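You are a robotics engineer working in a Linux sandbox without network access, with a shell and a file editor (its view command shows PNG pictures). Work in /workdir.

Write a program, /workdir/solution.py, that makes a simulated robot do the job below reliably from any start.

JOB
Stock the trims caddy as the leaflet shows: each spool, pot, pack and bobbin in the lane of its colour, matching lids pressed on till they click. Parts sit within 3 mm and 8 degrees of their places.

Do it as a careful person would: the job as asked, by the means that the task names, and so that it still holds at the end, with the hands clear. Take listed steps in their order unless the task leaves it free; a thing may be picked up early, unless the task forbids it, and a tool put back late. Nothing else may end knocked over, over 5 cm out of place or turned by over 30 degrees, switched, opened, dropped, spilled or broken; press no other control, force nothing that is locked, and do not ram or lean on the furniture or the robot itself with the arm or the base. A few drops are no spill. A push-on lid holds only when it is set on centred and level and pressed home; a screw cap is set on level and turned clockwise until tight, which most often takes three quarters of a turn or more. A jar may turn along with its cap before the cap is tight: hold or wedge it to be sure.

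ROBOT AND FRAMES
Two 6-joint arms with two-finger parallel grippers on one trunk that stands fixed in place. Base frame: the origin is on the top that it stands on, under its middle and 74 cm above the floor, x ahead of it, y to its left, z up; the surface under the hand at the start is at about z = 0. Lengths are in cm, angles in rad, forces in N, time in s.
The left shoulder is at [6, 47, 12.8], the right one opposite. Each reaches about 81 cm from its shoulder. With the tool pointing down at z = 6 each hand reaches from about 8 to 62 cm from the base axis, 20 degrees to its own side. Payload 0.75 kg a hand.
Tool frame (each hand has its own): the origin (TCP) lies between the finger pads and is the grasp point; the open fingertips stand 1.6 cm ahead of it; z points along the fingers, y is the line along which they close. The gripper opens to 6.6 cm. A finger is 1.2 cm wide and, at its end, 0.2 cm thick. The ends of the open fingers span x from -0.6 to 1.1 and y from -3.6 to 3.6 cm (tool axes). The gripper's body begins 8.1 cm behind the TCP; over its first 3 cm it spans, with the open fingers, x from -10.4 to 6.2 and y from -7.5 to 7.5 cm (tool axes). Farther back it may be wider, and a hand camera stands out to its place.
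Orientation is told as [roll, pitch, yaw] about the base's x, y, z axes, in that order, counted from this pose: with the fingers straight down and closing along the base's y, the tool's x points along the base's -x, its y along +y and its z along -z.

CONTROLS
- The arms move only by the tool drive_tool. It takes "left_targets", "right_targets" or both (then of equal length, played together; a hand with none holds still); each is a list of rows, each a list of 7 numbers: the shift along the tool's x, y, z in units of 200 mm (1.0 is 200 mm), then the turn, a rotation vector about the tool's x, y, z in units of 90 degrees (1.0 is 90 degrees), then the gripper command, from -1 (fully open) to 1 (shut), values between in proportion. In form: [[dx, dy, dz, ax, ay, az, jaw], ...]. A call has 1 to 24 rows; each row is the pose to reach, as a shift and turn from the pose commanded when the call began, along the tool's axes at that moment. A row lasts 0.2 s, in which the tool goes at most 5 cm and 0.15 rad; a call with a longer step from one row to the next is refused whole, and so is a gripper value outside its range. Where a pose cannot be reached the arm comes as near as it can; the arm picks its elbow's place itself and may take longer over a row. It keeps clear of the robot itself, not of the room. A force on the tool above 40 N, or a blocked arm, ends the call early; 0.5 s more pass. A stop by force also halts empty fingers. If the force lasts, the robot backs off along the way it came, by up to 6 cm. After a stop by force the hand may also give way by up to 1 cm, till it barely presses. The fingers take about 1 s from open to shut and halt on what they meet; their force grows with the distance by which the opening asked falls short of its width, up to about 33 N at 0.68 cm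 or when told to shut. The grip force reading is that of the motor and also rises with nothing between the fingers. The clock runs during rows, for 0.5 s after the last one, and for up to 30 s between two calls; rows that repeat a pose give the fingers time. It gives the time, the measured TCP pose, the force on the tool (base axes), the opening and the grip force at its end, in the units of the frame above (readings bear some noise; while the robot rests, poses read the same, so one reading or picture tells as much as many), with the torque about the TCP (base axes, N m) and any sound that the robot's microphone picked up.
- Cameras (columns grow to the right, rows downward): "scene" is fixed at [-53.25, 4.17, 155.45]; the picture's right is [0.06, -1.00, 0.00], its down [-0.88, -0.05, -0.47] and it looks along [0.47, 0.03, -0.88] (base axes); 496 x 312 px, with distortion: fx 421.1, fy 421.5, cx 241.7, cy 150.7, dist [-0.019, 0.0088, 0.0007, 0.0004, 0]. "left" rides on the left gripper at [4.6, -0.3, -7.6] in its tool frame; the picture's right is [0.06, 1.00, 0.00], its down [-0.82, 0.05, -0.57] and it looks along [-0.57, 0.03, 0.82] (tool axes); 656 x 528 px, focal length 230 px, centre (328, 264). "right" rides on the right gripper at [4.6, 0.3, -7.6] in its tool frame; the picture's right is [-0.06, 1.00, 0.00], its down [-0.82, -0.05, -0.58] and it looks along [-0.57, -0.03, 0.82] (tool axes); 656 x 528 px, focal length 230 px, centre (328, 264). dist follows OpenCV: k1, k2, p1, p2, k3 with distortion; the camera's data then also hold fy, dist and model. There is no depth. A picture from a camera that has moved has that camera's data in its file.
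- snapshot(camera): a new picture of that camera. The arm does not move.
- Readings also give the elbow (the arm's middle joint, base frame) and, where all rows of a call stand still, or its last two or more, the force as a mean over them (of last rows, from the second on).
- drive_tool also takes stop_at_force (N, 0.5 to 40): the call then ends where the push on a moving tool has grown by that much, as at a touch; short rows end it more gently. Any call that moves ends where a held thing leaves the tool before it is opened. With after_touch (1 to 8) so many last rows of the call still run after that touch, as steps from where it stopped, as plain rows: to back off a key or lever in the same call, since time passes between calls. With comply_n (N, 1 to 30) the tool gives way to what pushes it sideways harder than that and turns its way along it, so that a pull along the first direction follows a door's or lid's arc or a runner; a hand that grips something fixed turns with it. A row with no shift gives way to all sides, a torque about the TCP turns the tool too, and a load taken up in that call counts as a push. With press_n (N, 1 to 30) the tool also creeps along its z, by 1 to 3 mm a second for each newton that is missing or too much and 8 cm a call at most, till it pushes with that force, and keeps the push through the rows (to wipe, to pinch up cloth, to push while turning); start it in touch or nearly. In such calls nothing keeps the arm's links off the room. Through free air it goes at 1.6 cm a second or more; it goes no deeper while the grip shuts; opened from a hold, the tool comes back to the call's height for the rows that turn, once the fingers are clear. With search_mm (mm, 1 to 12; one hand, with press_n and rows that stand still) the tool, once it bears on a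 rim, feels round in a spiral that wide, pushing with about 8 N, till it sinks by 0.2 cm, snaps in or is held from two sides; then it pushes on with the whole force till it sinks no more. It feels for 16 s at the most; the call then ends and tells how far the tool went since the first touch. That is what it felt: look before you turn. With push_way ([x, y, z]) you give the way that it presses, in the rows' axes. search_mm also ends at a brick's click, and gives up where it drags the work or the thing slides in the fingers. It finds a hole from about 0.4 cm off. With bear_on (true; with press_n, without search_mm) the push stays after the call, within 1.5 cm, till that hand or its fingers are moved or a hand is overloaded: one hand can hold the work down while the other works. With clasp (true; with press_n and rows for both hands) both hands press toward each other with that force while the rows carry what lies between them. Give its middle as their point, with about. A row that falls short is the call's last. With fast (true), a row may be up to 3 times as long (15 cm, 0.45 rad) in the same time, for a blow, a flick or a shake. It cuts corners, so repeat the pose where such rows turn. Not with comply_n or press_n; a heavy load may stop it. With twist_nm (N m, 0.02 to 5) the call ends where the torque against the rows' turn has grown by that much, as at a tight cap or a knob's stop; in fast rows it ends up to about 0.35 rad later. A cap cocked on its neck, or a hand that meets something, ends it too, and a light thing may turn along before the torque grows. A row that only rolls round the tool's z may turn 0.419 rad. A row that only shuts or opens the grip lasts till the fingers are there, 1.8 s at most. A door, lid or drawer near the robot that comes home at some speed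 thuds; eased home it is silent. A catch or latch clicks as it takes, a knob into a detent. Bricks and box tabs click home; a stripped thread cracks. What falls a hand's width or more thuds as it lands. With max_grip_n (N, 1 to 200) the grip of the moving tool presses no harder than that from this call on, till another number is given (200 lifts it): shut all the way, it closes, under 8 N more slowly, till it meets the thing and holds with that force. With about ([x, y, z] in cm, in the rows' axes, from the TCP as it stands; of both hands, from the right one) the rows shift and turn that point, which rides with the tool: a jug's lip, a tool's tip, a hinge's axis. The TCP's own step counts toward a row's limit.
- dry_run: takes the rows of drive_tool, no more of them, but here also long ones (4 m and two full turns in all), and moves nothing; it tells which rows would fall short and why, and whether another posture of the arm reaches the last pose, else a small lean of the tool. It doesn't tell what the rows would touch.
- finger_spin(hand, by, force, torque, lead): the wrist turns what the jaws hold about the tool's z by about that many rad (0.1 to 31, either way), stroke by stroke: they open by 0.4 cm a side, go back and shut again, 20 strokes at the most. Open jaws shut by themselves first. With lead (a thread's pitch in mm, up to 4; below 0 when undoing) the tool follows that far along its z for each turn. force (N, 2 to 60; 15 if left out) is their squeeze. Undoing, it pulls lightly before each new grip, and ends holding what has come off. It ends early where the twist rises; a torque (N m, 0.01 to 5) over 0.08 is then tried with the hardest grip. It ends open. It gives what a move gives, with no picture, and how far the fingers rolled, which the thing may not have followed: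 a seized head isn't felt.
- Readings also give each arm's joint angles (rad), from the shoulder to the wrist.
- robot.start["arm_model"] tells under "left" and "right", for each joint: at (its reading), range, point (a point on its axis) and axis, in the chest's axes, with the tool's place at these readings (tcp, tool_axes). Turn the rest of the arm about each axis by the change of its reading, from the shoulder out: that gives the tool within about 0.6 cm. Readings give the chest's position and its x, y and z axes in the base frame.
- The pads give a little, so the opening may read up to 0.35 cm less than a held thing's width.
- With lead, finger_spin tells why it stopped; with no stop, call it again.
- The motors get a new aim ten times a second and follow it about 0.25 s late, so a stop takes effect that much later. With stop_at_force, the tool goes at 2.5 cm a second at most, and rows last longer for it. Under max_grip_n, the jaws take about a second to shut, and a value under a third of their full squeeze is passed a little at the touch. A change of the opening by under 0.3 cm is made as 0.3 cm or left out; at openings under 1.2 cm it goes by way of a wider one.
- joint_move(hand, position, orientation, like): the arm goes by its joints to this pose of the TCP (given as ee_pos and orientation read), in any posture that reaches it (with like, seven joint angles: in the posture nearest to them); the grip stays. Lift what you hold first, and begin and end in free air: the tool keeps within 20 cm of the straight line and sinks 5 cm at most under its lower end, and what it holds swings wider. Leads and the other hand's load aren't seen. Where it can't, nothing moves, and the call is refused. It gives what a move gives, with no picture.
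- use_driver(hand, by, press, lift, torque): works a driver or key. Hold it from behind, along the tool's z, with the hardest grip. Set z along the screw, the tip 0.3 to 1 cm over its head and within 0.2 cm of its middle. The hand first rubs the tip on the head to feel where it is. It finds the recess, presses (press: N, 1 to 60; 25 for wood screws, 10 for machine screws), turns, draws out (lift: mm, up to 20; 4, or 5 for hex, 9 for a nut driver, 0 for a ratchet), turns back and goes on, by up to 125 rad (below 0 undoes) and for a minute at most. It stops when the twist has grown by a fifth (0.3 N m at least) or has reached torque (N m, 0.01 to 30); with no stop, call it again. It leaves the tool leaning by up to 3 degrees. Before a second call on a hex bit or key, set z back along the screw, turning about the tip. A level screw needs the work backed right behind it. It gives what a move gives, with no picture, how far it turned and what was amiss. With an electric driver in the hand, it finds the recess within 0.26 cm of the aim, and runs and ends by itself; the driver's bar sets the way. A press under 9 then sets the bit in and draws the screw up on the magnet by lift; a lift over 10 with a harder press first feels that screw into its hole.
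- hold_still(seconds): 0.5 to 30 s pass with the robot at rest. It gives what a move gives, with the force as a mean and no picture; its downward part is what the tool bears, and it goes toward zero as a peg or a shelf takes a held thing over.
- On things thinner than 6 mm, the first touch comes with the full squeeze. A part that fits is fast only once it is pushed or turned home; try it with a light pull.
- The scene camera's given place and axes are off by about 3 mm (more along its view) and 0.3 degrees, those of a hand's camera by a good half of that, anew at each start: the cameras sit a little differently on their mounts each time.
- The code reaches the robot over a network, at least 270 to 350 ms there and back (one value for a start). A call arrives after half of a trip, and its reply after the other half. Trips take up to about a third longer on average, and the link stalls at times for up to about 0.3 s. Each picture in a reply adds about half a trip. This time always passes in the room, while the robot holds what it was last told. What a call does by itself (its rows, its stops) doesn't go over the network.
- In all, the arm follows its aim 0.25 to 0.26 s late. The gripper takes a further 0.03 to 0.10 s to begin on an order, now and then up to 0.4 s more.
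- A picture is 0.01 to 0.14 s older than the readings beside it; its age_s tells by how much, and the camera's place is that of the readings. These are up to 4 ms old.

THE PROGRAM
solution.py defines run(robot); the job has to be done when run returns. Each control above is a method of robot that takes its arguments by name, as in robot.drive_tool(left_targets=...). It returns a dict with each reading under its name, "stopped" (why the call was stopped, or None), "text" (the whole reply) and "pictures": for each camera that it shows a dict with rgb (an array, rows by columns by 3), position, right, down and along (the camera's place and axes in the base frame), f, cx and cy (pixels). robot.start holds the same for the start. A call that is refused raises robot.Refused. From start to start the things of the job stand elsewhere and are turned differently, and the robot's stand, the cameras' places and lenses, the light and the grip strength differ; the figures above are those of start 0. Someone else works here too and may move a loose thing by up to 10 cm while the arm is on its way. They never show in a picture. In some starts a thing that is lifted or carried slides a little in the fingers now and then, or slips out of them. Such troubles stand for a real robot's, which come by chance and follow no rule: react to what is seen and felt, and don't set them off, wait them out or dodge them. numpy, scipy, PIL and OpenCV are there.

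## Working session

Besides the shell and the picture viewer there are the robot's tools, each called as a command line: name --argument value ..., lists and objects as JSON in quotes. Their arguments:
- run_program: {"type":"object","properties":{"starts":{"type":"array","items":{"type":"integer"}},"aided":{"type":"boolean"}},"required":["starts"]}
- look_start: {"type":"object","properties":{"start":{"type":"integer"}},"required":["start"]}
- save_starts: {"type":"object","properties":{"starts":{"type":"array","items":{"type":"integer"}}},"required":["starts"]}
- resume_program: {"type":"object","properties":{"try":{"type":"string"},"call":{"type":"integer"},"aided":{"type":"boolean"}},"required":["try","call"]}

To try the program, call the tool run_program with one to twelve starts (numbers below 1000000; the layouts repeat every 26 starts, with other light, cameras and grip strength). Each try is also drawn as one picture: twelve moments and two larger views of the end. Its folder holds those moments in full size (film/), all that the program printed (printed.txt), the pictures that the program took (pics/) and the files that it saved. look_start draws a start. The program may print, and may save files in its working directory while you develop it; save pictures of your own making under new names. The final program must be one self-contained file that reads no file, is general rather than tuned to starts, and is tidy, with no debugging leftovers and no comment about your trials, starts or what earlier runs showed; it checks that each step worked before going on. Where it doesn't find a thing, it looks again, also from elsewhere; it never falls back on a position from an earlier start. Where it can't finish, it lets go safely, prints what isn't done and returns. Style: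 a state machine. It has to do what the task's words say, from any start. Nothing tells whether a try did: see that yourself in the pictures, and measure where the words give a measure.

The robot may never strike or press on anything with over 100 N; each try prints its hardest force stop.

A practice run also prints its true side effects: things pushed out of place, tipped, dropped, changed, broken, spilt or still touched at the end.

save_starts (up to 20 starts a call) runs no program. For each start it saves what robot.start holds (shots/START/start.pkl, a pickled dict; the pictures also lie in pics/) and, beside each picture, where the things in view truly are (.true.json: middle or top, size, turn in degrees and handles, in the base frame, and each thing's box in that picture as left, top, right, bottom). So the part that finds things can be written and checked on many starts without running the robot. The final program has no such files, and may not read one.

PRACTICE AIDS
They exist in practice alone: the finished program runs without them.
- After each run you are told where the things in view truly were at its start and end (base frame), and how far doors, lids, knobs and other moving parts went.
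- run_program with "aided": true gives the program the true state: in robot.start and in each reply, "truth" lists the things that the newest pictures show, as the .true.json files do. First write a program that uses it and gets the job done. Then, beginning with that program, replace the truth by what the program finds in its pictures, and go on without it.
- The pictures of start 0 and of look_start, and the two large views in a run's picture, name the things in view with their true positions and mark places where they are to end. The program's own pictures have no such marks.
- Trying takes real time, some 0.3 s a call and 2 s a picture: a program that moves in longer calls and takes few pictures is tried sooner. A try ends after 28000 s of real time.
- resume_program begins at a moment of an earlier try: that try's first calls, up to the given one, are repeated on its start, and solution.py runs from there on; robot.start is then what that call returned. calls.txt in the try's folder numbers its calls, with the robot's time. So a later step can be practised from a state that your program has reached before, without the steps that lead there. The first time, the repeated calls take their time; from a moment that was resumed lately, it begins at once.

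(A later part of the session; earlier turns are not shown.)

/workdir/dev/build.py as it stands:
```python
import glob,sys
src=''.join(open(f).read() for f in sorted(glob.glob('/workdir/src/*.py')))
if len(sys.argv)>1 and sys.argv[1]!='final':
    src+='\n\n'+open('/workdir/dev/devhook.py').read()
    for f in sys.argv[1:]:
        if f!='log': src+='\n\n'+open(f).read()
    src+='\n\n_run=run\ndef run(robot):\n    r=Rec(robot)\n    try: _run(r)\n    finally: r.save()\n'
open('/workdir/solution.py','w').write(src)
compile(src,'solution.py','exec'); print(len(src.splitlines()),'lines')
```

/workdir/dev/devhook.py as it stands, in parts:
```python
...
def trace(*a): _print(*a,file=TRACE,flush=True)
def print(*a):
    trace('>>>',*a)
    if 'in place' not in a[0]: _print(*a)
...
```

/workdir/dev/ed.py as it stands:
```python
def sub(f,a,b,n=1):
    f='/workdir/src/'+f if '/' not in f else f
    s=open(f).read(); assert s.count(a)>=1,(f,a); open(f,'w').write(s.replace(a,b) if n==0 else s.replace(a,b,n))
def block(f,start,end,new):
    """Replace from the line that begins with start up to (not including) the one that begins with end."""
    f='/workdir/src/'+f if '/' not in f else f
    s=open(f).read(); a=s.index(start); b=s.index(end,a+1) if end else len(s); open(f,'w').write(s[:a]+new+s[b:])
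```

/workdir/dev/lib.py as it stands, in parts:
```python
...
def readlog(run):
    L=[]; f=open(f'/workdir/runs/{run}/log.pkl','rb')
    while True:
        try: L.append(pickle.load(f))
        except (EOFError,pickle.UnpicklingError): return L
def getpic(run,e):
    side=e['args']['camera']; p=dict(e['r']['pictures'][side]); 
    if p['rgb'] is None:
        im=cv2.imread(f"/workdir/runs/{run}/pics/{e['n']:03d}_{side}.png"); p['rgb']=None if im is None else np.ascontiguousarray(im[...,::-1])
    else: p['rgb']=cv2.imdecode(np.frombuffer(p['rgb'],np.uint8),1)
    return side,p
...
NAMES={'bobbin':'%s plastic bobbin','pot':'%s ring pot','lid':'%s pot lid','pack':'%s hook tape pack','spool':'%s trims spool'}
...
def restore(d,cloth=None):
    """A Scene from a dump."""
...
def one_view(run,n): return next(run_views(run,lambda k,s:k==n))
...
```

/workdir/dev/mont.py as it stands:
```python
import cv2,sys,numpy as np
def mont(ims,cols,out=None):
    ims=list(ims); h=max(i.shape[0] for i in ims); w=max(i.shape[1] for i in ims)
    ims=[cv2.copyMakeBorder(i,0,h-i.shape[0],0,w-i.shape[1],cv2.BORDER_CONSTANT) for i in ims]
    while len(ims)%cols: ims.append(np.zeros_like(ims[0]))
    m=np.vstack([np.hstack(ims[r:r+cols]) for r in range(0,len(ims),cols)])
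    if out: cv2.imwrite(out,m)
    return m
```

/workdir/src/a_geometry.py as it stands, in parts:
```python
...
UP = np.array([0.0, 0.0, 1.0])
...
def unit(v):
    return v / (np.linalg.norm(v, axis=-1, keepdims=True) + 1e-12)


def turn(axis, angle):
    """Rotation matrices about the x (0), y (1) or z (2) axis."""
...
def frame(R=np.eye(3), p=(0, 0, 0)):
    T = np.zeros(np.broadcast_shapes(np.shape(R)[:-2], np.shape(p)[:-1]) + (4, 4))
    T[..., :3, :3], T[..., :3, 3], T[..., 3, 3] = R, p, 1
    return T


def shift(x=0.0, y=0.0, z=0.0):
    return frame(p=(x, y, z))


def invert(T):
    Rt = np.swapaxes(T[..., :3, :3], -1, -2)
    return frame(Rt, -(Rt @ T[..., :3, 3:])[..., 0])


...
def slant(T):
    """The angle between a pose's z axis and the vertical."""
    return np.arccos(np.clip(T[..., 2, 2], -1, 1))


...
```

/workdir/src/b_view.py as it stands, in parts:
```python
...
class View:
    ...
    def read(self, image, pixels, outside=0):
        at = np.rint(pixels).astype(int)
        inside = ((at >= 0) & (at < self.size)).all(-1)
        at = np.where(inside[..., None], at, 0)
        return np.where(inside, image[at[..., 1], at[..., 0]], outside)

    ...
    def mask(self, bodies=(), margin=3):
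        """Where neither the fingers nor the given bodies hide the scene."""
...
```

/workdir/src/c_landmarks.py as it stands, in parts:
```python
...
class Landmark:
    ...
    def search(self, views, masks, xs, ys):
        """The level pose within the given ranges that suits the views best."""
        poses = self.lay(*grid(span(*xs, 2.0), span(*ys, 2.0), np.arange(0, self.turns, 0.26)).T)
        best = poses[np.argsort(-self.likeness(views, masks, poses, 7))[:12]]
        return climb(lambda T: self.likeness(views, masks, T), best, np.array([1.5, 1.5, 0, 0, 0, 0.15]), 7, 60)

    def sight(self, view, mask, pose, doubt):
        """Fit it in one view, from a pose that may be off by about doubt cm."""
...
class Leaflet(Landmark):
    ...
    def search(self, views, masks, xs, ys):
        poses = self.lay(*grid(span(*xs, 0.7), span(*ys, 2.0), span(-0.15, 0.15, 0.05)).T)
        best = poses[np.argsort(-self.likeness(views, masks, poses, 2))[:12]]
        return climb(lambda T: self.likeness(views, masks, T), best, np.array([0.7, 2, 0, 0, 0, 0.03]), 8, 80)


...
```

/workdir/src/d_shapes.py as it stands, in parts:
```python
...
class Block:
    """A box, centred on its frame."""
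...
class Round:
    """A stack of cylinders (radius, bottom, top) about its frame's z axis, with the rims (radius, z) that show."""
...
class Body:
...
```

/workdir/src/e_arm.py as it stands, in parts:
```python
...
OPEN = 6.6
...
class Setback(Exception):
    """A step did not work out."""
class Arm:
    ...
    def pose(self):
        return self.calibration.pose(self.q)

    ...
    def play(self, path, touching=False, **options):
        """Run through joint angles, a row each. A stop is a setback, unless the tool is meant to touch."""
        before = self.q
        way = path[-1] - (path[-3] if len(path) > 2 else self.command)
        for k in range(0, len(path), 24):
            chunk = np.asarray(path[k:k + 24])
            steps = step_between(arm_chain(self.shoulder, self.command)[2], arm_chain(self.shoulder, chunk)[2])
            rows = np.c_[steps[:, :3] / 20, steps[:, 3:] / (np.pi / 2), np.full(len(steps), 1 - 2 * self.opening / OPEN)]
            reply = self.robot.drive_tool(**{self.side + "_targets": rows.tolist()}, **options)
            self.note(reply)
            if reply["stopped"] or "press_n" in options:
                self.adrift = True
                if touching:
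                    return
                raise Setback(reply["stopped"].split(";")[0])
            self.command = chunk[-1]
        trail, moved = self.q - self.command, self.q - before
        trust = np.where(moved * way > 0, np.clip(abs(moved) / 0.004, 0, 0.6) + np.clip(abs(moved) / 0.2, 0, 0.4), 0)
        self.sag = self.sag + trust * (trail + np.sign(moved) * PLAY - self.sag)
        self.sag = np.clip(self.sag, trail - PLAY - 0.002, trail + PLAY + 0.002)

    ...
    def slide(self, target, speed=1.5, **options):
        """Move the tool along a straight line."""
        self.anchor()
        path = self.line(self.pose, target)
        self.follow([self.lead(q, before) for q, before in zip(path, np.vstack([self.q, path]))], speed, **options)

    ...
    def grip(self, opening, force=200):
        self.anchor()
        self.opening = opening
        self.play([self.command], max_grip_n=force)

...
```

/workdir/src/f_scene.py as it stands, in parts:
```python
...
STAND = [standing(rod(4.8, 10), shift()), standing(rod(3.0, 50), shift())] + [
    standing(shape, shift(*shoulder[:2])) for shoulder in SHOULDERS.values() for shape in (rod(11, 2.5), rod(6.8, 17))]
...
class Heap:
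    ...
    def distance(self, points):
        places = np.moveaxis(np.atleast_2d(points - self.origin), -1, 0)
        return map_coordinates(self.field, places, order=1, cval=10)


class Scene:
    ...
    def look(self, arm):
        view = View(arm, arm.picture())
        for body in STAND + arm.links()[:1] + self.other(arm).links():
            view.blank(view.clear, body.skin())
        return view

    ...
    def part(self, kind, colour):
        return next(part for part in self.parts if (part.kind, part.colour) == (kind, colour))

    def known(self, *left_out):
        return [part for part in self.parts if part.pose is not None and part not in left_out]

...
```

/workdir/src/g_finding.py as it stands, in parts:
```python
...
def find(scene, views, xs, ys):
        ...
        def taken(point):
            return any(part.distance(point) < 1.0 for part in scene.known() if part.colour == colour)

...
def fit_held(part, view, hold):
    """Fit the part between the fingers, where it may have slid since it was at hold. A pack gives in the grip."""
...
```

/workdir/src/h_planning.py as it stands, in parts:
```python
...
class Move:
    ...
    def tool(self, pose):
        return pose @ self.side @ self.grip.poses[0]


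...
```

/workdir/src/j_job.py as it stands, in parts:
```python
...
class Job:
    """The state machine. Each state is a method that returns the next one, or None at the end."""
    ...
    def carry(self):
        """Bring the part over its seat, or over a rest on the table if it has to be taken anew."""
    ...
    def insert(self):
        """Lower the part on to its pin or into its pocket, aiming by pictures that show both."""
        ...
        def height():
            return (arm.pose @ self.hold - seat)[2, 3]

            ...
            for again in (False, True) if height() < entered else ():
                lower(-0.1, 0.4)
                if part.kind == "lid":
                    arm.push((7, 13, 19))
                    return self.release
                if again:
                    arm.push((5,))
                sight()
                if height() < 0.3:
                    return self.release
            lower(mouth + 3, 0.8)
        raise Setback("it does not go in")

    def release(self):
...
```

```bash
cd /workdir; cat > dev/tr.py <<'EOF'
import sys,re
run,a,b=sys.argv[1],int(sys.argv[2]),int(sys.argv[3]); n=0
for l in open(f'/workdir/runs/{run}/trace.txt'):
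    m=re.search(r'#(\d+)|^\[(\d+) ',l)
    if m: n=int(m[1] or m[2])
    if a<=n<=b and not('Caddy' in l and len(sys.argv)<5) and 'Board' not in l: print(re.sub(r' +',' ',l.rstrip())[:140])
EOF
python dev/tr.py 020_start44 101 136; echo; python dev/tr.py 020_start44 152 176; echo;  python dev/tr.py 020_start38 128 152
```

```text
 held #101 0.67/51 [ 0.5 0.1 -0.1 -0. -0. -0. ] true seat [ 0. -0. 1.]|15
 held #104 0.66/51 [ 0. -0. -0. 0. -0.1 0. ] true seat [-0.1 0.1 3.2]|15
 slide #105 z 6.79 [-0.1 1. -2. ] [ 2.9 11.1 -0.6] gap 2.42
 slide #106 z 6.14 [ 0.8 -0.4 -0.2] [ 3.2 11.5 0.1] gap 2.42
 slide #107 z 5.49 [ 1. -0.2 0.2] [1.1 2.7 1. ] gap 2.42
 slide #108 z 4.69 [-1.2 0.4 3.2] [ 0.5 -2. 1.4] gap 2.42
 slide #109 z 4.29 [0.7 0.3 2.7] [-0.5 -3.3 -0.4] gap 2.42
 slide #110 z 3.49 [0.4 0.5 7.7] [-2. -4.5 10.8] gap 2.42
 held #111 0.71/51 [ 0.1 0. 0.2 -0. -0. -0. ] true seat [-0.1 0. 0.9]|14
 slide #112 z 3.52 [0.6 0.5 7.3] [-2.2 -7.7 13.7] gap 2.42
 PUSH (5,) [-2.2 -7.7 13.7]
 push #113 [ 0. -0.1 -0.1] [ -1.8 -10.3 19.3] False
 push #114 [-0. -0. -0.3] [ -4.3 -15.9 12.7] False
 held #115 0.70/51 [ 0.1 -0. 0.4 -0. -0. 0. ] true seat [-0.1 0. 0.9]|13
 held #118 0.71/51 [ 0.4 -0.2 0.6 0.1 -5.8 0. ] true seat [-0.1 0.2 4. ]|12
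 slide #119 z 6.63 [ 0.9 -0.2 0.3] [ 1.7 8.9 -1.4] gap 2.42
 slide #120 z 5.98 [-0.4 -1.7 -0.5] [-1.6 -1.4 -0.1] gap 2.42
 slide #121 z 5.33 [-0.9 2.1 4.9] [-2.4 -6.9 -0.3] gap 2.42
 slide #122 z 4.53 [ 0. -0.1 -0.2] [ 0.3 -4.4 0.3] gap 2.42
 slide #123 z 3.33 [-0.3 0.4 3.6] [-2.1 -4.8 5. ] gap 2.42
 held #124 0.78/51 [-0. 0.1 -0.3 0. 0. -0. ] true seat [-0. 0. 0.5]|6
[124 270s] release true seat [-0. 0. 0.5]|6
 seated? black bobbin [128] False true seat [-0. 0. 0.]|0

 held #153 0.72/66 [ 0. -0.3 -0.1 0.1 0.1 -0. ] true seat [ 0. -0.3 7.6]|1
[153 338s] insert
 held #155 0.70/66 [ 0.1 -0. -0.2 0. 0.1 -0. ] true seat [ 0.2 -0.1 3.8]|1
 slide #156 z 7.15 [2.2 0.2 2. ] [-2.4 -6.7 -0.7] gap 2.48
 slide #157 z 6.50 [-0.1 -0.9 -0.1] [0.1 1. 2.5] gap 2.45
 slide #158 z 5.85 [-0.1 0.3 1.5] [ 0.1 -0.6 1.4] gap 2.45
 slide #159 z 5.05 [-0.5 0.8 1.5] [0.6 0.7 6.9] gap 2.45
 slide #160 z 3.85 [ 0.6 3.4 13.5] [ 0.7 -0.6 18.2] gap 2.45
 held #161 0.66/66 [ 0. -0.1 0.1 0. -0.1 -0. ] true seat [-0.3 -0.1 1.5]|1
 slide #162 z 3.76 [ 0.1 4.1 14.2] [-1.9 -3.8 22.9] gap 2.48
 PUSH (5,) [-1.9 -3.8 22.9]
 push #163 [ 0.2 0.1 -0.5] [-0.6 0.7 26.1] False
 push #164 [ 0.2 -0. -0.7] [ 0.6 3.4 25.3] False
 held #165 0.70/64 [ 0.2 0. 0.7 -0.2 -0.3 0. ] true seat [-0.4 -0.1 1.5]|0
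 held #168 0.64/64 [-0.2 0. 0.7 -0.3 0.1 0. ] true seat [ 0.2 -0. 2.8]|4
 slide #169 z 6.92 [ 0. -1.9 -2.8] [ 4. 10.1 -0.3] gap 2.45
 slide #170 z 6.27 [-0.3 0.9 2.8] [-0.2 -0.7 1.5] gap 2.45
 slide #171 z 5.62 [0.4 1.1 1. ] [0.3 0.9 2. ] gap 2.45
 slide #172 z 4.82 [-0. 0.5 2.4] [ 1.2 4.1 10.7] gap 2.45
 #173 drive_tool stopped in row 5 (right hand): it sank and bears again, or is held from two sides; the commanded pose is now the measured o
 feel [23.94 5.36 3.54] [1.2 4.3 1.9]
 slide #175 z 3.62 [ 1.2 0.7 -0.5] [3.6 9.4 1.1] gap 2.45
 held #176 0.53/63 [-0.1 -0.2 -0.2 0.2 -0.3 -0. ] true seat [ 0.1 -0. 0. ]|0
[176 381s] release true seat [ 0.1 -0. 0. ]|0

 held #131 0.80/64 [ 0.7 -0.1 -0.1 0.1 0.5 0. ] true at [21.1, -21.7, 6.8]|24
[131 290s] carry
 held #133 0.85/64 [-0.2 0. 0.2 0. 0.2 -0. ] true seat [-0.4 0.2 7.2]|0
[133 295s] insert
 held #135 0.79/64 [ 0.1 -0. -0.1 0. -0. 0. ] true seat [-0.1 -0.1 3.5]|0
 slide #136 z 7.34 [-0.7 0.8 -8.1] [ 3.7 8.8 -0.6] gap 2.48
 slide #137 z 6.69 [ 0.5 -1. -1.1] [ 3.3 8.1 -1.5] gap 2.48
 slide #138 z 6.04 [-0.1 -0.6 -3.2] [-1.1 -2.3 0.2] gap 2.48
 slide #139 z 5.24 [ 1. -0.8 4.9] [-1.2 -2.3 -0.1] gap 2.48
 slide #140 z 4.84 [-0.7 0.9 3.7] [0.2 0. 1.2] gap 2.48
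 slide #141 z 4.04 [-0.4 1.8 9.1] [-2.8 -4.4 9.2] gap 2.43
 held #142 0.82/60 [ 2.1 -0. -1.8 -1.1 11.2 -0. ] true seat [-0. -0.3 1.4]|12
 slide #143 z 3.68 [ 1.3 3.9 12.9] [0.6 0.9 8.7] gap 2.42
 PUSH (5,) [0.6 0.9 8.7]
 push #144 [-0.9 -2.4 -5.9] [3. 6. 2.3] False
 push #145 [-1.2 -3.1 -7.3] [-1.3 0.6 -0.3] False
 held #146 0.73/60 [ 0.3 0. -0.1 -0.3 0.5 0. ] true seat [-0.1 -0.1 0.7]|2
 held #149 0.85/59 [-4.2 -0.1 2.4 -0.4 2. 0. ] true seat [-0.2 -0.3 4. ]|2
[149 323s] find_caddy
[151 327s] carry
```

```bash
cd /workdir; cat > dev/t_bias.py <<'EOF'
exec(open('/workdir/dev/lib.py').read())
import collections; S=collections.defaultdict(list)
for run in sys.argv[2:]:
    L=readlog(run); cloth=None
    for i,e in enumerate(L):
        if e['kind']=='drive_tool': last=e
        if e.get('tag')=='state' and e['state']=='release':
            sc=restore(e); p=sc.parts[e['part']]; a=sc.arms[e['arm']=='left']
            if p.kind=='lid': continue
            v=[x for x in L[:i] if x.get('tag')=='view'][-1]
            V,sc0,d0=one_view(run,v['n']) if 0 else (None,None,None)
            snap=[x for x in L[:i] if x['kind']=='snapshot'][-1]; side,pic=getpic(run,snap); a.picture=lambda:pic; V=sc.look(a)
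            H=V.tool@e['hold']; f=sc.caddy.sight(V,V.mask([Body(p.shape,H)]+sc.known()),sc.caddy.pose,.2); seat=f.pose@p.seat
            d=(H-seat)[:3,3]; fw=unit((seat[:3,3]-V.eye)*(1,1,0)); ax=unit(V.tool[:3,0]*(1,1,0)); ay=np.cross(UP,ax)
            tilt=H[:3,2]*np.sign(H[2,2]); S[p.kind].append([d@ax*10,d@ay*10,d[2]*10,tilt@ax*57,tilt@ay*57,np.degrees(np.arcsin(V.tool[2,0])),last['r'][a.side+'_wrist_force'][2]])
pickle.dump(dict(S),open(sys.argv[1],'wb'))
EOF
(python dev/t_bias.py /tmp/b1.pkl $(cd runs; ls -d 019_* 020_start3[14]) & python dev/t_bias.py /tmp/b2.pkl $(cd runs; ls -d 020_start3[68] 020_start[45]*); wait); python - <<'EOF'
import pickle,numpy as np
np.set_printoptions(suppress=True,linewidth=170,precision=2)
A,B=[pickle.load(open(f'/tmp/b{k}.pkl','rb')) for k in(1,2)]
for k in A:
    X=np.array(A[k]+B[k]); print(k,len(X),'median',np.median(X,0),'mad',1.48*np.median(abs(X-np.median(X,0)),0))
EOF
```

```text
bobbin 48 median [-0.69 -0.1  -0.7   0.27  0.02 -0.15  2.3 ] mad [0.5  0.49 0.92 0.32 0.21 1.51 1.41]
pot 47 median [-0.2  -0.02 -0.17 -0.09 -0.06 -0.13  1.9 ] mad [0.68 0.62 0.46 0.4  0.24 0.61 1.92]
pack 48 median [-0.63 -0.2  -0.48  0.71  0.05  0.24  2.65] mad [0.82 0.84 0.84 0.91 0.28 1.23 1.85]
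spool 48 median [-0.53  0.1  -0.18  0.22  0.01 -0.87  1.85] mad [0.53 0.41 1.17 0.41 0.31 1.65 0.52]
```

```bash
cd /workdir; cat > dev/t_bias.py <<'EOF'
exec(open('/workdir/dev/lib.py').read())
import collections; S=collections.defaultdict(list)
for run in sys.argv[2:]:
    L=readlog(run); st=None; first=False
    for i,e in enumerate(L):
        if e.get('tag')=='state': st=e['state']; first=True
        if e['kind']=='snapshot': snap=e
        if e.get('tag')=='view' and st=='insert' and first:
            first=False; sc=restore(e); p=sc.parts[e['part']]; a=sc.arms[e['arm']=='left']; side,pic=getpic(run,snap); a.picture=lambda:pic; V=sc.look(a)
            T={t['name']:t for t in snap['r']['truth']}; t=T.get(NAMES[p.kind]%p.colour); c=T.get('trims caddy')
            if not t or not c: continue
            H=fit_held(p,V,e['hold']).pose; f=sc.caddy.sight(V,V.mask([Body(p.shape,H)]+sc.known()),sc.caddy.pose,.2)
            W=f.pose@invert(frame(turn(2,np.radians(c['yaw'])),c['centre'][:2]+[1.8])); d=H[:3,3]-carry(W,np.array([t['centre']]))[0]
            ax=unit(V.tool[:3,0]*(1,1,0)); ay=np.cross(UP,ax); h=(invert(V.tool)@H)[:3,3]
            S[p.kind].append([d@ax*10,d@ay*10,d[2]*10,np.degrees(np.arcsin(V.tool[2,0])),*h*10,np.degrees(slant(f.pose))])
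pickle.dump(dict(S),open(sys.argv[1],'wb'))
EOF
(python dev/t_bias.py /tmp/b1.pkl $(cd runs; ls -d 019_* 020_start3[14]) & python dev/t_bias.py /tmp/b2.pkl $(cd runs; ls -d 020_start3[68] 020_start[45]*); wait); python - <<'EOF'
import pickle,numpy as np
np.set_printoptions(suppress=True,linewidth=170,precision=2)
A,B=[pickle.load(open(f'/tmp/b{k}.pkl','rb')) for k in(1,2)]
for k in A:
    X=np.array(A[k]+B[k]); print(k,len(X),'median',np.median(X,0),'mad',1.48*np.median(abs(X-np.median(X,0)),0))
EOF
```

```text
bobbin 49 median [-0.86  0.24 -1.3  -0.26  2.84 -0.11 13.84  0.14] mad [0.61 0.61 0.5  1.15 0.83 0.08 0.87 0.08]
pot 48 median [-0.34 -0.03 -0.61 -0.08  3.05 -0.09 15.76  0.13] mad [0.53 0.42 0.51 0.71 0.91 0.04 1.05 0.08]
lid 48 median [-0.18 -0.08 -0.15 -0.23  2.92 -0.06 13.55  0.12] mad [0.42 0.37 0.25 0.83 0.65 0.05 0.7  0.06]
pack 49 median [-0.14  0.07 -1.12  0.23  2.55  0.06 21.28  0.1 ] mad [0.47 0.42 0.47 0.94 1.22 0.14 0.9  0.05]
spool 48 median [-0.35  0.24 -1.07 -0.45  3.51  0.1  29.31  0.08] mad [0.55 0.46 0.64 1.12 2.29 0.14 1.28 0.05]
```

```bash
cd /workdir; cat > /tmp/e5.py <<'EOF'
exec(open('/workdir/dev/ed.py').read())
block('d_shapes.py','SHAPES = {','@dataclass(eq=False)','''SHAPES = {
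    "bobbin": Round([(1.325, -0.5, 0.5)], [(1.325, 0.5), (1.325, -0.45), (0.32, 0.5), (0.32, -0.5)]),
    "pot": Round([(1.99, -1.65, 1.0), (1.79, 1.0, 1.65)],
                 [(1.99, -1.62), (1.99, 1.0), (1.79, 1.01), (1.79, 1.65), (1.565, 1.65)]),
    "lid": Round([(2.048, -0.52, 0.37), (1.96, 0.37, 0.52)], [(2.048, -0.52), (2.048, 0.37), (1.96, 0.52)]),
    "pack": Block(2.58, 0.785, 2.09),
    "spool": Round([(1.775, -2.9, -2.75), (1.705, -2.75, 2.75), (1.775, 2.75, 2.9)],
                   [(1.775, 2.9), (1.775, -2.82), (0.4, 2.9), (0.4, -2.9)]),
}


''')
EOF
python /tmp/e5.py; cat > /tmp/an.py <<'EOF'
import pickle,numpy as np
np.set_printoptions(suppress=True,linewidth=170,precision=2)
A,B=[pickle.load(open(f'/tmp/b{k}.pkl','rb')) for k in(1,2)]
for k in A:
    X=np.array(A[k]+B[k]); print(k,len(X),'median',np.median(X,0),'mad',1.48*np.median(abs(X-np.median(X,0)),0))
EOF
(python dev/t_bias.py /tmp/b1.pkl $(cd runs; ls -d 019_* 020_start3[14]) & python dev/t_bias.py /tmp/b2.pkl $(cd runs; ls -d 020_start3[68] 020_start[45]*); wait); python /tmp/an.py; python dev/tr.py 020_start36 440 475; echo; python dev/tr.py 020_start45 1 300 | grep -A3 "black pot" | grep -v "found [pw]\|found black [bls]" | head -30
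```

```text
bobbin 49 median [-0.37  0.24 -0.48 -0.26  3.26 -0.09 12.99  0.14] mad [0.54 0.56 0.62 1.15 0.8  0.08 1.01 0.08]
pot 48 median [-0.17 -0.04 -0.38 -0.08  3.26 -0.07 15.43  0.13] mad [0.54 0.38 0.61 0.71 0.9  0.04 0.93 0.07]
lid 48 median [-0.09 -0.08 -0.   -0.23  2.99 -0.06 13.4   0.12] mad [0.42 0.35 0.24 0.83 0.66 0.05 0.7  0.07]
pack 49 median [ 0.02  0.08 -0.8   0.23  2.8   0.05 20.8   0.1 ] mad [0.47 0.42 0.56 0.94 1.28 0.16 0.97 0.07]
spool 48 median [ 0.01  0.26 -0.55 -0.45  3.79  0.1  28.8   0.08] mad [0.53 0.45 0.56 1.12 2.3  0.15 1.33 0.05]
 held #441 0.66/66 [-0. -0.1 -0.2 0. -0. 0.3] true seat [-0.1 -0.1 7.3]|1
[441 866s] insert
 held #443 0.73/66 [-0. 0.1 0.1 0. -0. 0.2] true seat [0.2 0. 3.8]|0
 slide #444 z 9.11 [-0.5 0.8 -5.6] [ 4.7 -8.1 -0.3] gap 1.49
 slide #445 z 8.46 [-0. -0.8 1.9] [-3.1 6.5 -2. ] gap 1.49
 slide #446 z 7.81 [-0.2 -0.8 2.2] [ 0.8 -0.1 1.5] gap 1.49
 slide #447 z 7.01 [0.5 0.1 2.4] [ 2.4 -0.3 10.4] gap 1.52
 held #450 0.72/62 [ 0.5 0. 0.3 -0.2 -3.2 -0.6] true seat [ 0.2 -0.2 3.8]|3
 slide #451 z 9.05 [ 0.2 -0.1 3.7] [-3.4 6.5 -1.6] gap 1.49
 slide #452 z 8.40 [-0.3 -0.8 0.8] [ 1.3 -1.6 2. ] gap 1.49
 slide #453 z 7.75 [-0.3 -0.4 -0.2] [-0.4 -0.8 1.5] gap 1.49
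 slide #454 z 6.95 [-0.2 -0.7 3.7] [ 1.8 -0.7 9.7] gap 1.49
 #455 drive_tool stopped in row 5 (left hand): it sank and bears again, or is held from two sides; the commanded pose is now the measured on
 feel [30.2 0.05 6.68] [ 1.2 -2.3 4.6]
 slide #457 z 6.03 [0.6 3.3 2.7] [-1.7 3.7 17. ] gap 1.52
 held #458 0.79/43 [ 0.5 -0.3 2.9 -0.1 -15.6 -1.3] true seat [-0.2 -0. 0.6]|17
>>> white pack: a pose is out of reach
[458 901s] recover
[459 905s] carry
 held #462 0.77/45 [ 0.2 0.1 0.9 -0. 0.1 0.5] true seat [ 0.2 -0.4 7.3]|2
[462 913s] insert
 held #464 0.85/44 [ 0. 0. -0.1 0. -0.1 0.1] true seat [-0.1 0.1 3.9]|1
 slide #465 z 8.54 [-0. -0. -0.1] [ 0.6 -0.6 2. ] gap 1.49
 slide #466 z 7.89 [-1.2 -0.1 0.8] [ 0.9 -1.8 1.1] gap 1.49
 slide #467 z 7.24 [ 1.3 0.9 -1.3] [-0.4 -1.3 2.2] gap 1.49
 slide #468 z 6.44 [ 0.1 -0.6 1.3] [ 0.3 -0.7 2.7] gap 1.49
 slide #469 z 5.52 [-0.5 -0.7 0.4] [ 1. -0.8 3.5] gap 1.49
 held #470 0.87/45 [-0. 0. 0.1 0.1 0.1 0.4] true seat [ 0. -0. 0.1]|1
[470 926s] release true seat [ 0. -0. 0.1]|1
 seated? white pack [474] True true seat [ 0. -0.1 0. ]|0
>>> white pack: in place
[474 933s] choose true seat [ 0. -0.1 0. ]|0
[474 933s] approach black spool true at [50.0, 23.9, 1.7]|90
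 plan left cost 4.4 lean 33 grip [-0.98 0. 2.6 ] 60 rest (array([14., 18., 3.]), 0)

 found black pot 0.46 [ 36. -26.92 2.39] 4 true at [35.8, -26.7, 2.5]|0
 found black pack 0.77 [37.52 20.62 2.68] 0 true at [37.0, 20.7, 2.9]|0
 found black pot 0.37 [62.13 64.5 2.52] 12 true at [35.8, -26.7, 2.5]|0
 found black pot 0.58 [ 14.18 -43.82 1.55] 4 true at [35.8, -26.7, 2.5]|0
--
[140 294s] approach black pot true at [35.8, -26.7, 2.5]|0
>>> black pot: there is no way to take it to its place
[140 294s] recover
[141 298s] choose true at [35.8, -26.7, 2.5]|0
[141 298s] seek black pot true at [35.8, -26.7, 2.5]|0
 seated? black pot [] False true at [35.8, -26.7, 2.5]|0
[149 314s] choose true at [35.8, -26.7, 2.5]|0
[149 314s] seek black pot true at [35.8, -26.7, 2.5]|0
 seated? black pot [151, 153, 155, 159, 172, 174, 180] False true at [35.8, -26.7, 2.5]|0
 found black pot 0.45 [ 35.97 -26.87 2.36] 2 true at [35.8, -26.7, 2.5]|0
[190 391s] choose true at [35.8, -26.7, 2.5]|0
[190 391s] approach black pot true at [35.8, -26.7, 2.5]|0
 plan right cost 0.1 lean 0 grip [0.29 0. 1.7 ] 0 rest None
 track #193 0.53/198 [-0.2 0.8 -0.7 -0.3 -0.7 -0. ]
 track #195 0.54/396 [ 0.3 -0.1 -0.1 -0.3 -0.3 0.1]
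--
 seated? black pot [215] True true seat [-0. -0. 0.]|0
>>> black pot: in place
[215 443s] choose true seat [-0. -0. 0.]|0
[215 443s] approach pink pot true at [44.0, -20.8, 2.5]|0
 plan right cost 0.1 lean 0 grip [0.29 0. 1.7 ] 0 rest None
```

```bash
cd /workdir; cat > dev/pecks.py <<'EOF'
import sys,re,glob,collections
D={'bobbin':1.6,'pot':1.04,'lid':.72,'pack':1.32,'spool':4.}; R=collections.defaultdict(list)
for d in sum([sorted(glob.glob(f'/workdir/runs/{a}_*')) for a in sys.argv[1:]],[]):
    T=open(d+'/trace.txt').read()
    for m in re.finditer(r'approach \w+ (\w+)((?:.|\n)*?)(?=\] approach|\Z)',T):
        kind=m[1]
        for ins in re.finditer(r'\] insert((?:.|\n)*?)(?=\n\[\d+ \d+s\] (\w+))',m[2]):
            segs=re.split(r'   held ',ins[1])[1:]
            for i,s in enumerate(segs):
                S=[(float(z),float(e.split()[2])/10,float(f.split()[2])) for z,e,f in re.findall(r'slide #\d+ z (\S+) \[(.*?)\] \[(.*?)\]',s)]
                if len(S)<4: continue
                mouth=S[0][0]-1.6; bottom=abs(S[-1][0]-(mouth-D[kind]-.1))<.06 and len(S)>4
                z,e,f=S[-2] if bottom else S[-1]
                nxt=re.search(r'true seat \[(.*?)\]\|(\d+)',segs[i+1].split('\n')[0]) if i+1<len(segs) else None
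                res='rim' if not bottom else 'lid' if kind=='lid' else 'ok' if nxt and float(nxt[1].split()[2])<.45 and int(nxt[2])%180<6 else 'BAD'
                if 'feel' in s: res='f'+res
                R[kind,res].append((round(z+e-mouth,2),f))
for k in sorted(R):
    A=sorted(R[k],key=lambda a:-(a[0]+.03*max(a[1]-2,0))); print(k,len(A),A[:9] if k[1] in('ok','lid','BAD') else A[::-1][:6])
EOF
python dev/pecks.py 019 020
```

```text
('bobbin', 'BAD') 6 [(-0.35, 12.6), (-0.35, 6.9), (-0.34, -0.7), (-0.52, 0.3), (-0.53, 1.2), (-0.63, -0.4)]
('bobbin', 'fok') 5 [(-0.26, 7.8), (-0.3, 11.6), (-0.26, 10.7), (-0.1, 10.0), (-0.17, 12.9)]
('bobbin', 'ok') 42 [(-0.33, 11.2), (-0.31, 7.1), (-0.31, 6.7), (-0.35, 7.6), (-0.38, 6.3), (-0.3, 3.2), (-0.31, 3.2), (-0.33, 3.7), (-0.36, 1.2)]
('bobbin', 'rim') 9 [(-0.25, 7.3), (-0.27, 8.2), (-0.24, 7.8), (-0.3, 9.9), (-0.24, 9.0), (-0.23, 8.9)]
('lid', 'lid') 48 [(-0.18, 10.7), (-0.2, 8.3), (-0.16, 5.8), (-0.19, 5.8), (-0.39, 11.9), (-0.17, 4.3), (-0.19, 3.5), (-0.2, 2.2), (-0.31, 5.8)]
('lid', 'rim') 7 [(-0.07, 7.6), (-0.11, 9.2), (-0.06, 7.8), (-0.0, 7.0), (-0.02, 8.7), (-0.08, 13.1)]
('pack', 'BAD') 2 [(-0.54, 12.8), (-0.63, -0.3)]
('pack', 'fBAD') 1 [(-0.13, 9.7)]
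('pack', 'fok') 4 [(-0.23, 9.3), (-0.2, 10.8), (-0.05, 8.7), (-0.06, 13.5)]
('pack', 'ok') 42 [(-0.31, 2.1), (-0.34, 0.1), (-0.37, 2.7), (-0.35, 1.1), (-0.36, 1.4), (-0.37, 2.1), (-0.38, 0.9), (-0.39, 1.1), (-0.39, 1.5)]
('pack', 'rim') 6 [(-0.26, 10.4), (-0.21, 9.2), (-0.16, 7.6), (-0.14, 10.7), (-0.28, 15.6), (0.02, 7.1)]
('pot', 'fok') 2 [(-0.09, 8.3), (0.0, 12.0)]
('pot', 'ok') 45 [(-0.31, 0.1), (-0.31, 0.5), (-0.33, 0.8), (-0.35, 2.1), (-0.36, 1.1), (-0.37, 1.4), (-0.37, 1.9), (-0.38, 1.1), (-0.39, 1.5)]
('pot', 'rim') 8 [(-0.07, 7.2), (-0.07, 8.0), (-0.06, 9.0), (0.0, 9.6), (-0.03, 12.3), (-0.06, 13.5)]
('spool', 'BAD') 4 [(-0.5, 1.5), (-0.55, 1.9), (-0.73, -2.6), (-0.73, -2.7)]
('spool', 'fok') 2 [(-0.1, 10.3), (0.05, 19.0)]
('spool', 'ok') 42 [(-0.31, 1.8), (-0.34, 0.2), (-0.36, 0.3), (-0.37, 1.4), (-0.38, 2.2), (-0.39, 0.9), (-0.39, 0.6), (-0.39, -0.5), (-0.41, 1.7)]
('spool', 'rim') 4 [(-0.15, 5.5), (-0.12, 11.3), (-0.14, 12.1), (-0.03, 11.5)]
```

```bash
cd /workdir; python dev/tr.py 019_start46 125 150 | grep -v "found" | head -24; echo; python dev/tr.py 020_start48 165 200 | head -40; grep -l "left the tool\|slipped" runs/0[01]*/printed.txt
```

```text
 held #126 0.64/65 [ 0.5 -0.1 0.5 -0.2 -0.3 0. ] true at [21.3, -30.7, 6.8]|24
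[126 269s] carry
 #127 drive_tool stopped in row 6 (right hand): the held thing left the tool; the commanded pose is now the measured one None
>>> white bobbin: stopped in row 6 (right hand): the held thing left the tool
[127 273s] recover
[129 276s] choose true at [19.7, -24.1, 0.5]|0
[129 276s] seek white bobbin true at [19.7, -24.1, 0.5]|0
 seated? white bobbin [131, 133, 136, 138] False true at [19.7, -24.1, 0.5]|0
[138 293s] choose true at [19.7, -24.1, 0.5]|0
[138 293s] approach white bobbin true at [19.7, -24.1, 0.5]|0
 plan right cost 1.7 lean 0 grip [0.29 0. 1.4 ] 0 rest None
 track #140 0.76/89 [0.2 0.1 0.2 0.1 0. 0. ]
 track #142 0.77/178 [-0.3 -0.1 0.4 0. -0. 0. ]
[142 301s] grasp
 slide #144 z 1.95 [ 1.2 -0.6 0.1] [-0.3 -0.2 1.9] gap 4.09
 held #148 0.70/67 [ 1.2 -0.1 -0.6 -0.1 0. 0. ] true at [19.7, -24.2, 6.2]|0
[148 310s] carry
 held #150 0.66/67 [-0.2 0. 0.1 -0.1 -0.1 -0. ] true seat [ 0.3 -0.1 7.5]|0
[150 314s] insert

 track #166 0.65/197 [-0.8 0.1 0.1 -0.4 -0.2 -0.5]
 track #168 0.64/391 [-0.1 0. 0.6 -0.2 -0.2 -0.3]
[168 345s] grasp
 slide #170 z 4.12 [-0.1 -0.4 -0.3] [1.3 0. 1.5] gap 5.35
 held #174 0.65/148 [-0.2 -0.1 0.5 0. -0.4 -0. ] true at [43.7, -22.0, 7.7]|0
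[174 355s] carry
 held #176 0.66/148 [0. 0. 0. 0.1 0.1 0. ] true seat [ 0.1 -0.1 8.1]|0
[176 359s] insert
 held #178 0.68/148 [-0. -0. 0. 0. 0.1 -0. ] true seat [ 0. -0.1 3.1]|0
 #179 drive_tool stopped in row 4 (right hand): the held thing left the tool; the commanded pose is now the measured one None
>>> pink pot: stopped in row 4 (right hand): the held thing left the tool
[179 366s] recover
 #180 joint_move stopped (right hand): the held thing left the tool; the commanded pose is now the measured one None
[181 369s] carry
 held #183 0.10/115 [-0.1 -0. -0.3 -0.1 -0.3 0. ] true seat [ 0. -0. 0.]|0
>>> pink pot: it has slipped out
[183 371s] recover
[184 373s] choose true seat [ 0. -0. 0.]|0
[184 373s] seek pink pot true seat [ 0. -0. 0.]|0
 seated? pink pot [186, 188, 190, 192] True true seat [ 0. -0. 0.]|0
[192 390s] choose true seat [ 0. -0. 0.]|0
[192 390s] approach white pot true at [37.4, -37.7, 2.5]|0
 plan right cost 0.3 lean 10 grip [0.06 0. 1.73] 10 rest None
 track #194 0.70/205 [-0.4 -0. 0.3 -0.1 -0.3 0. ]
 track #196 0.69/409 [-0.3 -0.1 -0. -0.1 -0.1 -0. ]
[196 399s] grasp
 slide #198 z 4.16 [-0.2 -1. 1. ] [ 0.6 -0.4 1.6] gap 5.39
runs/017_start27/printed.txt
runs/019_start46/printed.txt
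```

```bash
cd /workdir; cat > /tmp/e6.py <<'EOF'
exec(open('/workdir/dev/ed.py').read())
J='j_job.py'
sub(J,'''                if height() < 0.3:
                    return self.release
''','''                if height() < 0.3:
                    return self.release
                if height() > 0.9 or arm.force[2] > 9:
                    break
''')
sub('e_arm.py','''                self.adrift = True
''','''                self.adrift = True
                if "left the tool" in str(reply["stopped"]):
                    self.gap = 0.0
''')
sub('g_finding.py','''            return any(part.distance(point) < 1.0 for part in scene.known() if part.colour == colour)''','''            return any(body.distance(point) < 1.0 for body in STAND + [p for p in scene.known() if p.colour == colour])''')
EOF
python /tmp/e6.py; cat > dev/x7.py <<'EOF'
# practice: let each part fall once near its seat, to exercise the recovery
_rng=np.random.default_rng(); _fell=set(); _insert=Job.insert
def _drop(self):
    p,a=self.part,self.arm
    if p.name in _fell: return _insert(self)
    _fell.add(p.name); seat=self.scene.caddy.pose@self.place; r=_rng.choice([.2,.5,1.2,4.]); h=p.depth+_rng.uniform(.5,3.5)
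    if r>1: h=max(h,6.)
    if p.kind=='pot': r,h=min(r,.7),p.depth+_rng.uniform(.5,2)
    w=_rng.uniform(0,6.28); a.slide(shift(r*np.cos(w),r*np.sin(w),h)@seat@invert(self.hold),.8)
    a.grip(min(a.gap+.9,OPEN)); trace('   DROP',p.name,r,round(h,1)); a.slide(shift(z=2)@a.pose); a.grip(0); a.gap=0.
    raise Setback('practice drop')
Job.insert=_drop
MOST_SEARCHES=1
_seek=Job.seek
def _seek2(self):
    p=self.part; r=_seek(self)
    if p.name in _fell and p.pose is None: p.searches=9
    return r
Job.seek=_seek2
Job.inspect=lambda self:self.finish
EOF
python dev/build.py log dev/x7.py
```

```text
2154 lines
```

run_program --starts '[28,39,57]' --aided true

```text
start 28: the program ran to its end; ended at 1865 s after 934 calls; force stops 2, the hardest at 51 N; side effects: none; picture: runs/021_start28/film.png
truly, at the start (base frame, cm): trims caddy middle [27.4, 1.6, 2.9], turned -80.0 degrees; black trims spool middle [43.2, 32.5, 3.7], turned -158.0 degrees; black ring pot middle [47.7, -34.2, 2.5], turned -56.0 degrees; black hook tape pack middle [37.3, 35.8, 2.9], turned -72.0 degrees; pink trims spool middle [38.7, 19.7, 3.7], turned -78.0 degrees; pink ring pot middle [44.0, -20.8, 2.5], turned 90.0 degrees; pink hook tape pack middle [24.3, 26.6, 2.9], turned 67.0 degrees; pink plastic bobbin middle [27.3, -17.7, 1.3], turned -133.0 degrees; white trims spool middle [47.8, 22.7, 3.7], turned 35.0 degrees; white ring pot middle [29.7, -23.1, 2.5], turned 9.0 degrees; white hook tape pack middle [27.6, 37.8, 2.9], turned -121.0 degrees; black pot lid middle [35.5, -28.0, 1.3], turned 90.0 degrees; pink pot lid middle [32.0, -35.2, 1.3], turned -162.0 degrees; white pot lid middle [38.1, -17.5, 1.3], turned -79.0 degrees; spool board middle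 [35.5, 29.5, 0.4], turned -90.0 degrees; pot board middle [35.5, -28.0, 0.4], turned -90.0 degrees
truly, at the end (base frame, cm): trims caddy middle [27.4, 1.6, 2.9], turned -80.0 degrees; black plastic bobbin middle [12.5, 21.8, 0.5], turned -86.0 degrees; pink trims spool middle [34.8, 2.9, 4.7], turned -13.0 degrees; pink hook tape pack middle [22.8, 0.7, 3.9], turned -80.0 degrees; pink plastic bobbin middle [19.1, 0.1, 2.3], turned 170.0 degrees; white trims spool middle [36.2, -5.1, 4.7], turned 109.0 degrees; white ring pot middle [29.7, -6.4, 4.2], turned 29.0 degrees; white hook tape pack middle [24.2, -7.2, 3.9], turned 100.0 degrees; white plastic bobbin middle [20.6, -7.9, 2.3], turned -179.0 degrees; pink pot lid middle [28.1, 1.9, 5.6], turned -81.0 degrees; white pot lid middle [38.1, -17.5, 1.3], turned -79.0 degrees; pink sleep shorts middle [33.9, 56.0, 3.2], its own corners (two of the hem, then the upper outer ends) [[37.9, 60.8, 0.1], [26.9, 58.9, 0.1], [25.2, 61.1, 2.5], [38.2, 65.1, 0.5]], the middle of its top edge [25.4, 56.8, 4.5], 19% lying open; spool board middle [35.5, 29.5, 0.4], turned -90.0 degrees; pot board middle [35.5, -28.0, 0.4], turned -90.0 degrees
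black bobbin: a pose is out of reach
pink bobbin: practice drop
black bobbin: there is no clear path
black bobbin: there is no clear path
black bobbin: there is no clear path
black bobbin: there is no clear path
black bobbin: there is no clear path
black bobbin: there is no clear path
black bobbin: there is no clear path
black bobbin: there is no clear path
white bobbin: practice drop
black pot: practice drop
pink pot: practice drop
white pot: practice drop
black pack: practice drop
white pot: it is not where it was
black lid: practice drop
pink pack: practice drop
white pack: practice drop
pink pack: it is not where it was
black spool: practice drop
pink lid: practice drop
pink lid: there is no way to take it to its place
pink spool: practice drop
pink lid: it is not pressed home
pink lid: it is not pressed home
pink lid: it is not pressed home
pink spool: stopped in row 6 (left hand): the held thing left the tool
white spool: practice drop
Not done: black bobbin, white pot, pink lid, white lid

start 39: the program ran to its end; ended at 1736 s after 850 calls; force stops 3, the hardest at 48 N; side effects: none; picture: runs/021_start39/film.png
truly, at the start (base frame, cm): trims caddy middle [24.7, 0.2, 2.9], turned -159.0 degrees; black trims spool middle [34.3, 34.6, 3.7], turned 43.0 degrees; black ring pot middle [49.4, -32.2, 2.2], turned -70.0 degrees; black hook tape pack middle [47.7, 29.9, 2.9], turned 66.0 degrees; black plastic bobbin middle [23.8, -38.1, 1.3], turned 48.0 degrees; pink trims spool middle [43.6, 19.5, 3.7], turned -84.0 degrees; pink ring pot middle [42.6, -20.3, 2.5], turned 93.0 degrees; pink hook tape pack middle [31.2, 27.6, 2.9], turned -11.0 degrees; white trims spool middle [48.0, 36.4, 3.7], turned -114.0 degrees; white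 ring pot middle [39.8, -27.0, 2.5], turned 3.0 degrees; white hook tape pack middle [28.3, 36.4, 2.9], turned -85.0 degrees; black pot lid middle [33.6, -28.8, 1.3], turned 47.0 degrees; pink pot lid middle [39.2, -38.3, 1.3], turned -98.0 degrees; white pot lid middle [33.1, -21.4, 1.3], turned -19.0 degrees; pot board middle [34.5, -27.9, 0.4], turned -87.0 degrees; spool board middle [35.5, 29.5, 0.4], turned -90.0 degrees
truly, at the end (base frame, cm): trims caddy middle [24.7, 0.2, 2.9], turned -159.0 degrees; black trims spool middle [35.1, -4.0, 4.7], turned 4.0 degrees; black ring pot middle [32.6, 2.4, 3.5], turned -9.0 degrees; black hook tape pack middle [29.7, 6.7, 4.0], turned 54.0 degrees; pink trims spool middle [27.4, -6.8, 4.7], turned -114.0 degrees; pink ring pot middle [25.1, -0.5, 4.3], turned 115.0 degrees; pink hook tape pack middle [23.1, 4.5, 3.9], turned 21.0 degrees; white trims spool middle [19.7, -9.6, 4.7], turned -37.0 degrees; white hook tape pack middle [15.5, 1.6, 3.9], turned -159.0 degrees; black pot lid middle [32.6, 2.4, 4.9], turned 84.0 degrees; pink pot lid middle [39.2, -38.3, 1.3], turned -98.0 degrees; white pot lid middle [17.2, -3.5, 5.6], turned -9.0 degrees; pink sleep shorts middle [33.9, 56.0, 3.2], its own corners (two of the hem, then the upper outer ends) [[37.9, 60.8, 0.1], [26.9, 58.9, 0.1], [25.2, 61.1, 2.5], [38.2, 65.1, 0.5]], the middle of its top edge [25.4, 56.8, 4.5], 19% lying open; spool board middle [35.5, 29.5, 0.4], turned -90.0 degrees; pot board middle [34.5, -27.9, 0.4], turned -87.0 degrees; core board middle [39.0, 44.5, -19.1], turned -90.0 degrees
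black bobbin: practice drop
pink bobbin: practice drop
white bobbin: practice drop
black pot: practice drop
white bobbin: it is not where it was
pink pot: practice drop
white bobbin: it is not where it was
white pot: practice drop
black lid: practice drop
white lid: practice drop
black pack: practice drop
white lid: it is not where it was
white lid: it is not pressed home
pink pack: practice drop
white lid: it is not where it was
white lid: it is not where it was
white lid: stopped in row 1 (right hand): the force on the tool passed its limit at 40 N (the readings are from after the stop)
white lid: it is not pressed home
white lid: it is not pressed home
white lid: it is not pressed home
white pack: practice drop
black spool: practice drop
pink spool: a pose is out of reach
black pack: it is not where it was
white spool: practice drop
Not done: pink pot, pink lid, white lid, black pack

start 57: the program ran to its end; ended at 2660 s after 1221 calls; force stops 4, the hardest at 52 N; side effects: none; picture: runs/021_start57/film.png
truly, at the start (base frame, cm): trims caddy middle [32.0, -0.5, 2.9], turned -90.0 degrees; black trims spool middle [23.7, 16.9, 2.9], turned 171.0 degrees; black ring pot middle [48.1, -40.4, 2.1], turned 46.0 degrees; black hook tape pack middle [31.1, 16.8, 2.6], turned 127.0 degrees; black plastic bobbin middle [24.5, -37.5, 1.3], turned 178.0 degrees; pink trims spool middle [35.9, 27.1, 3.7], turned -102.0 degrees; pink ring pot middle [41.6, -20.2, 2.5], turned 169.0 degrees; pink hook tape pack middle [24.1, 41.0, 2.9], turned -19.0 degrees; pink plastic bobbin middle [26.5, -16.6, 1.2], turned 27.0 degrees; white trims spool middle [48.2, 35.5, 3.7], turned 171.0 degrees; white ring pot middle [42.2, -28.4, 2.5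], turned 175.0 degrees; white hook tape pack middle [23.6, 30.2, 2.9], turned 106.0 degrees; white plastic bobbin middle [11.4, -28.6, 0.5], turned -13.0 degrees; black pot lid middle [32.8, -27.3, 1.3], turned 7.0 degrees; pink pot lid middle [35.9, -36.9, 1.3], turned -169.0 degrees; white pot lid middle [32.6, -18.4, 1.3], turned -138.0 degrees
truly, at the end (base frame, cm): trims caddy middle [31.9, -0.5, 2.9], turned -91.0 degrees; black trims spool middle [39.5, 7.7, 4.7], turned -13.0 degrees; black ring pot middle [32.8, 7.7, 3.5], turned 147.0 degrees; black hook tape pack middle [27.4, 7.6, 3.9], turned 89.0 degrees; black plastic bobbin middle [23.6, 7.8, 2.3], turned -19.0 degrees; pink trims spool middle [39.4, -0.7, 4.7], turned 50.0 degrees; pink ring pot middle [32.7, -0.6, 3.5], turned 172.0 degrees; pink hook tape pack middle [27.3, -0.4, 3.9], turned -90.0 degrees; pink plastic bobbin middle [23.5, -0.5, 2.3], turned 12.0 degrees; white trims spool middle [39.3, -8.9, 4.7], turned 116.0 degrees; white ring pot middle [32.6, -8.7, 3.5], turned -147.0 degrees; white hook tape pack middle [25.7, -8.6, 4.0], turned 89.0 degrees; white plastic bobbin middle [23.5, -8.6, 2.3], turned -90.0 degrees; black pot lid middle [31.1, 5.1, 3.8], turned 117.0 degrees; pink pot lid middle [36.0, -0.7, 3.7], turned -76.0 degrees; white pot lid middle [32.5, -8.9, 5.6], turned -157.0 degrees
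black bobbin: practice drop
pink bobbin: practice drop
white bobbin: practice drop
black pot: practice drop
pink pot: practice drop
white pot: practice drop
black lid: practice drop
black lid: it does not go in
black lid: it does not go in
black lid: it does not go in
black lid: it does not go in
pink lid: a pose is out of reach
white lid: practice drop
pink lid: there is no way to take it to its place
pink lid: it does not show in its place
white lid: it is not pressed home
white lid: it is not pressed home
black lid: it is not pressed home
white lid: it is not pressed home
black lid: it is not pressed home
black lid: it is not pressed home
black pack: practice drop
pink pack: practice drop
white pack: practice drop
black spool: practice drop
pink spool: a pose is out of reach
white spool: practice drop
white pack: there is no way to take it to its place
white pack: there is no way to take it to its place
white pack: there is no way to take it to its place
pink lid: it is not pressed home
white pack: it is not where it was
white pack: there is no way to take it to its place
white pack: there is no way to take it to its place
white pack: there is no way to take it to its place
white pack: it is not where it was
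Not done: black lid, pink lid, white lid, white pack
```

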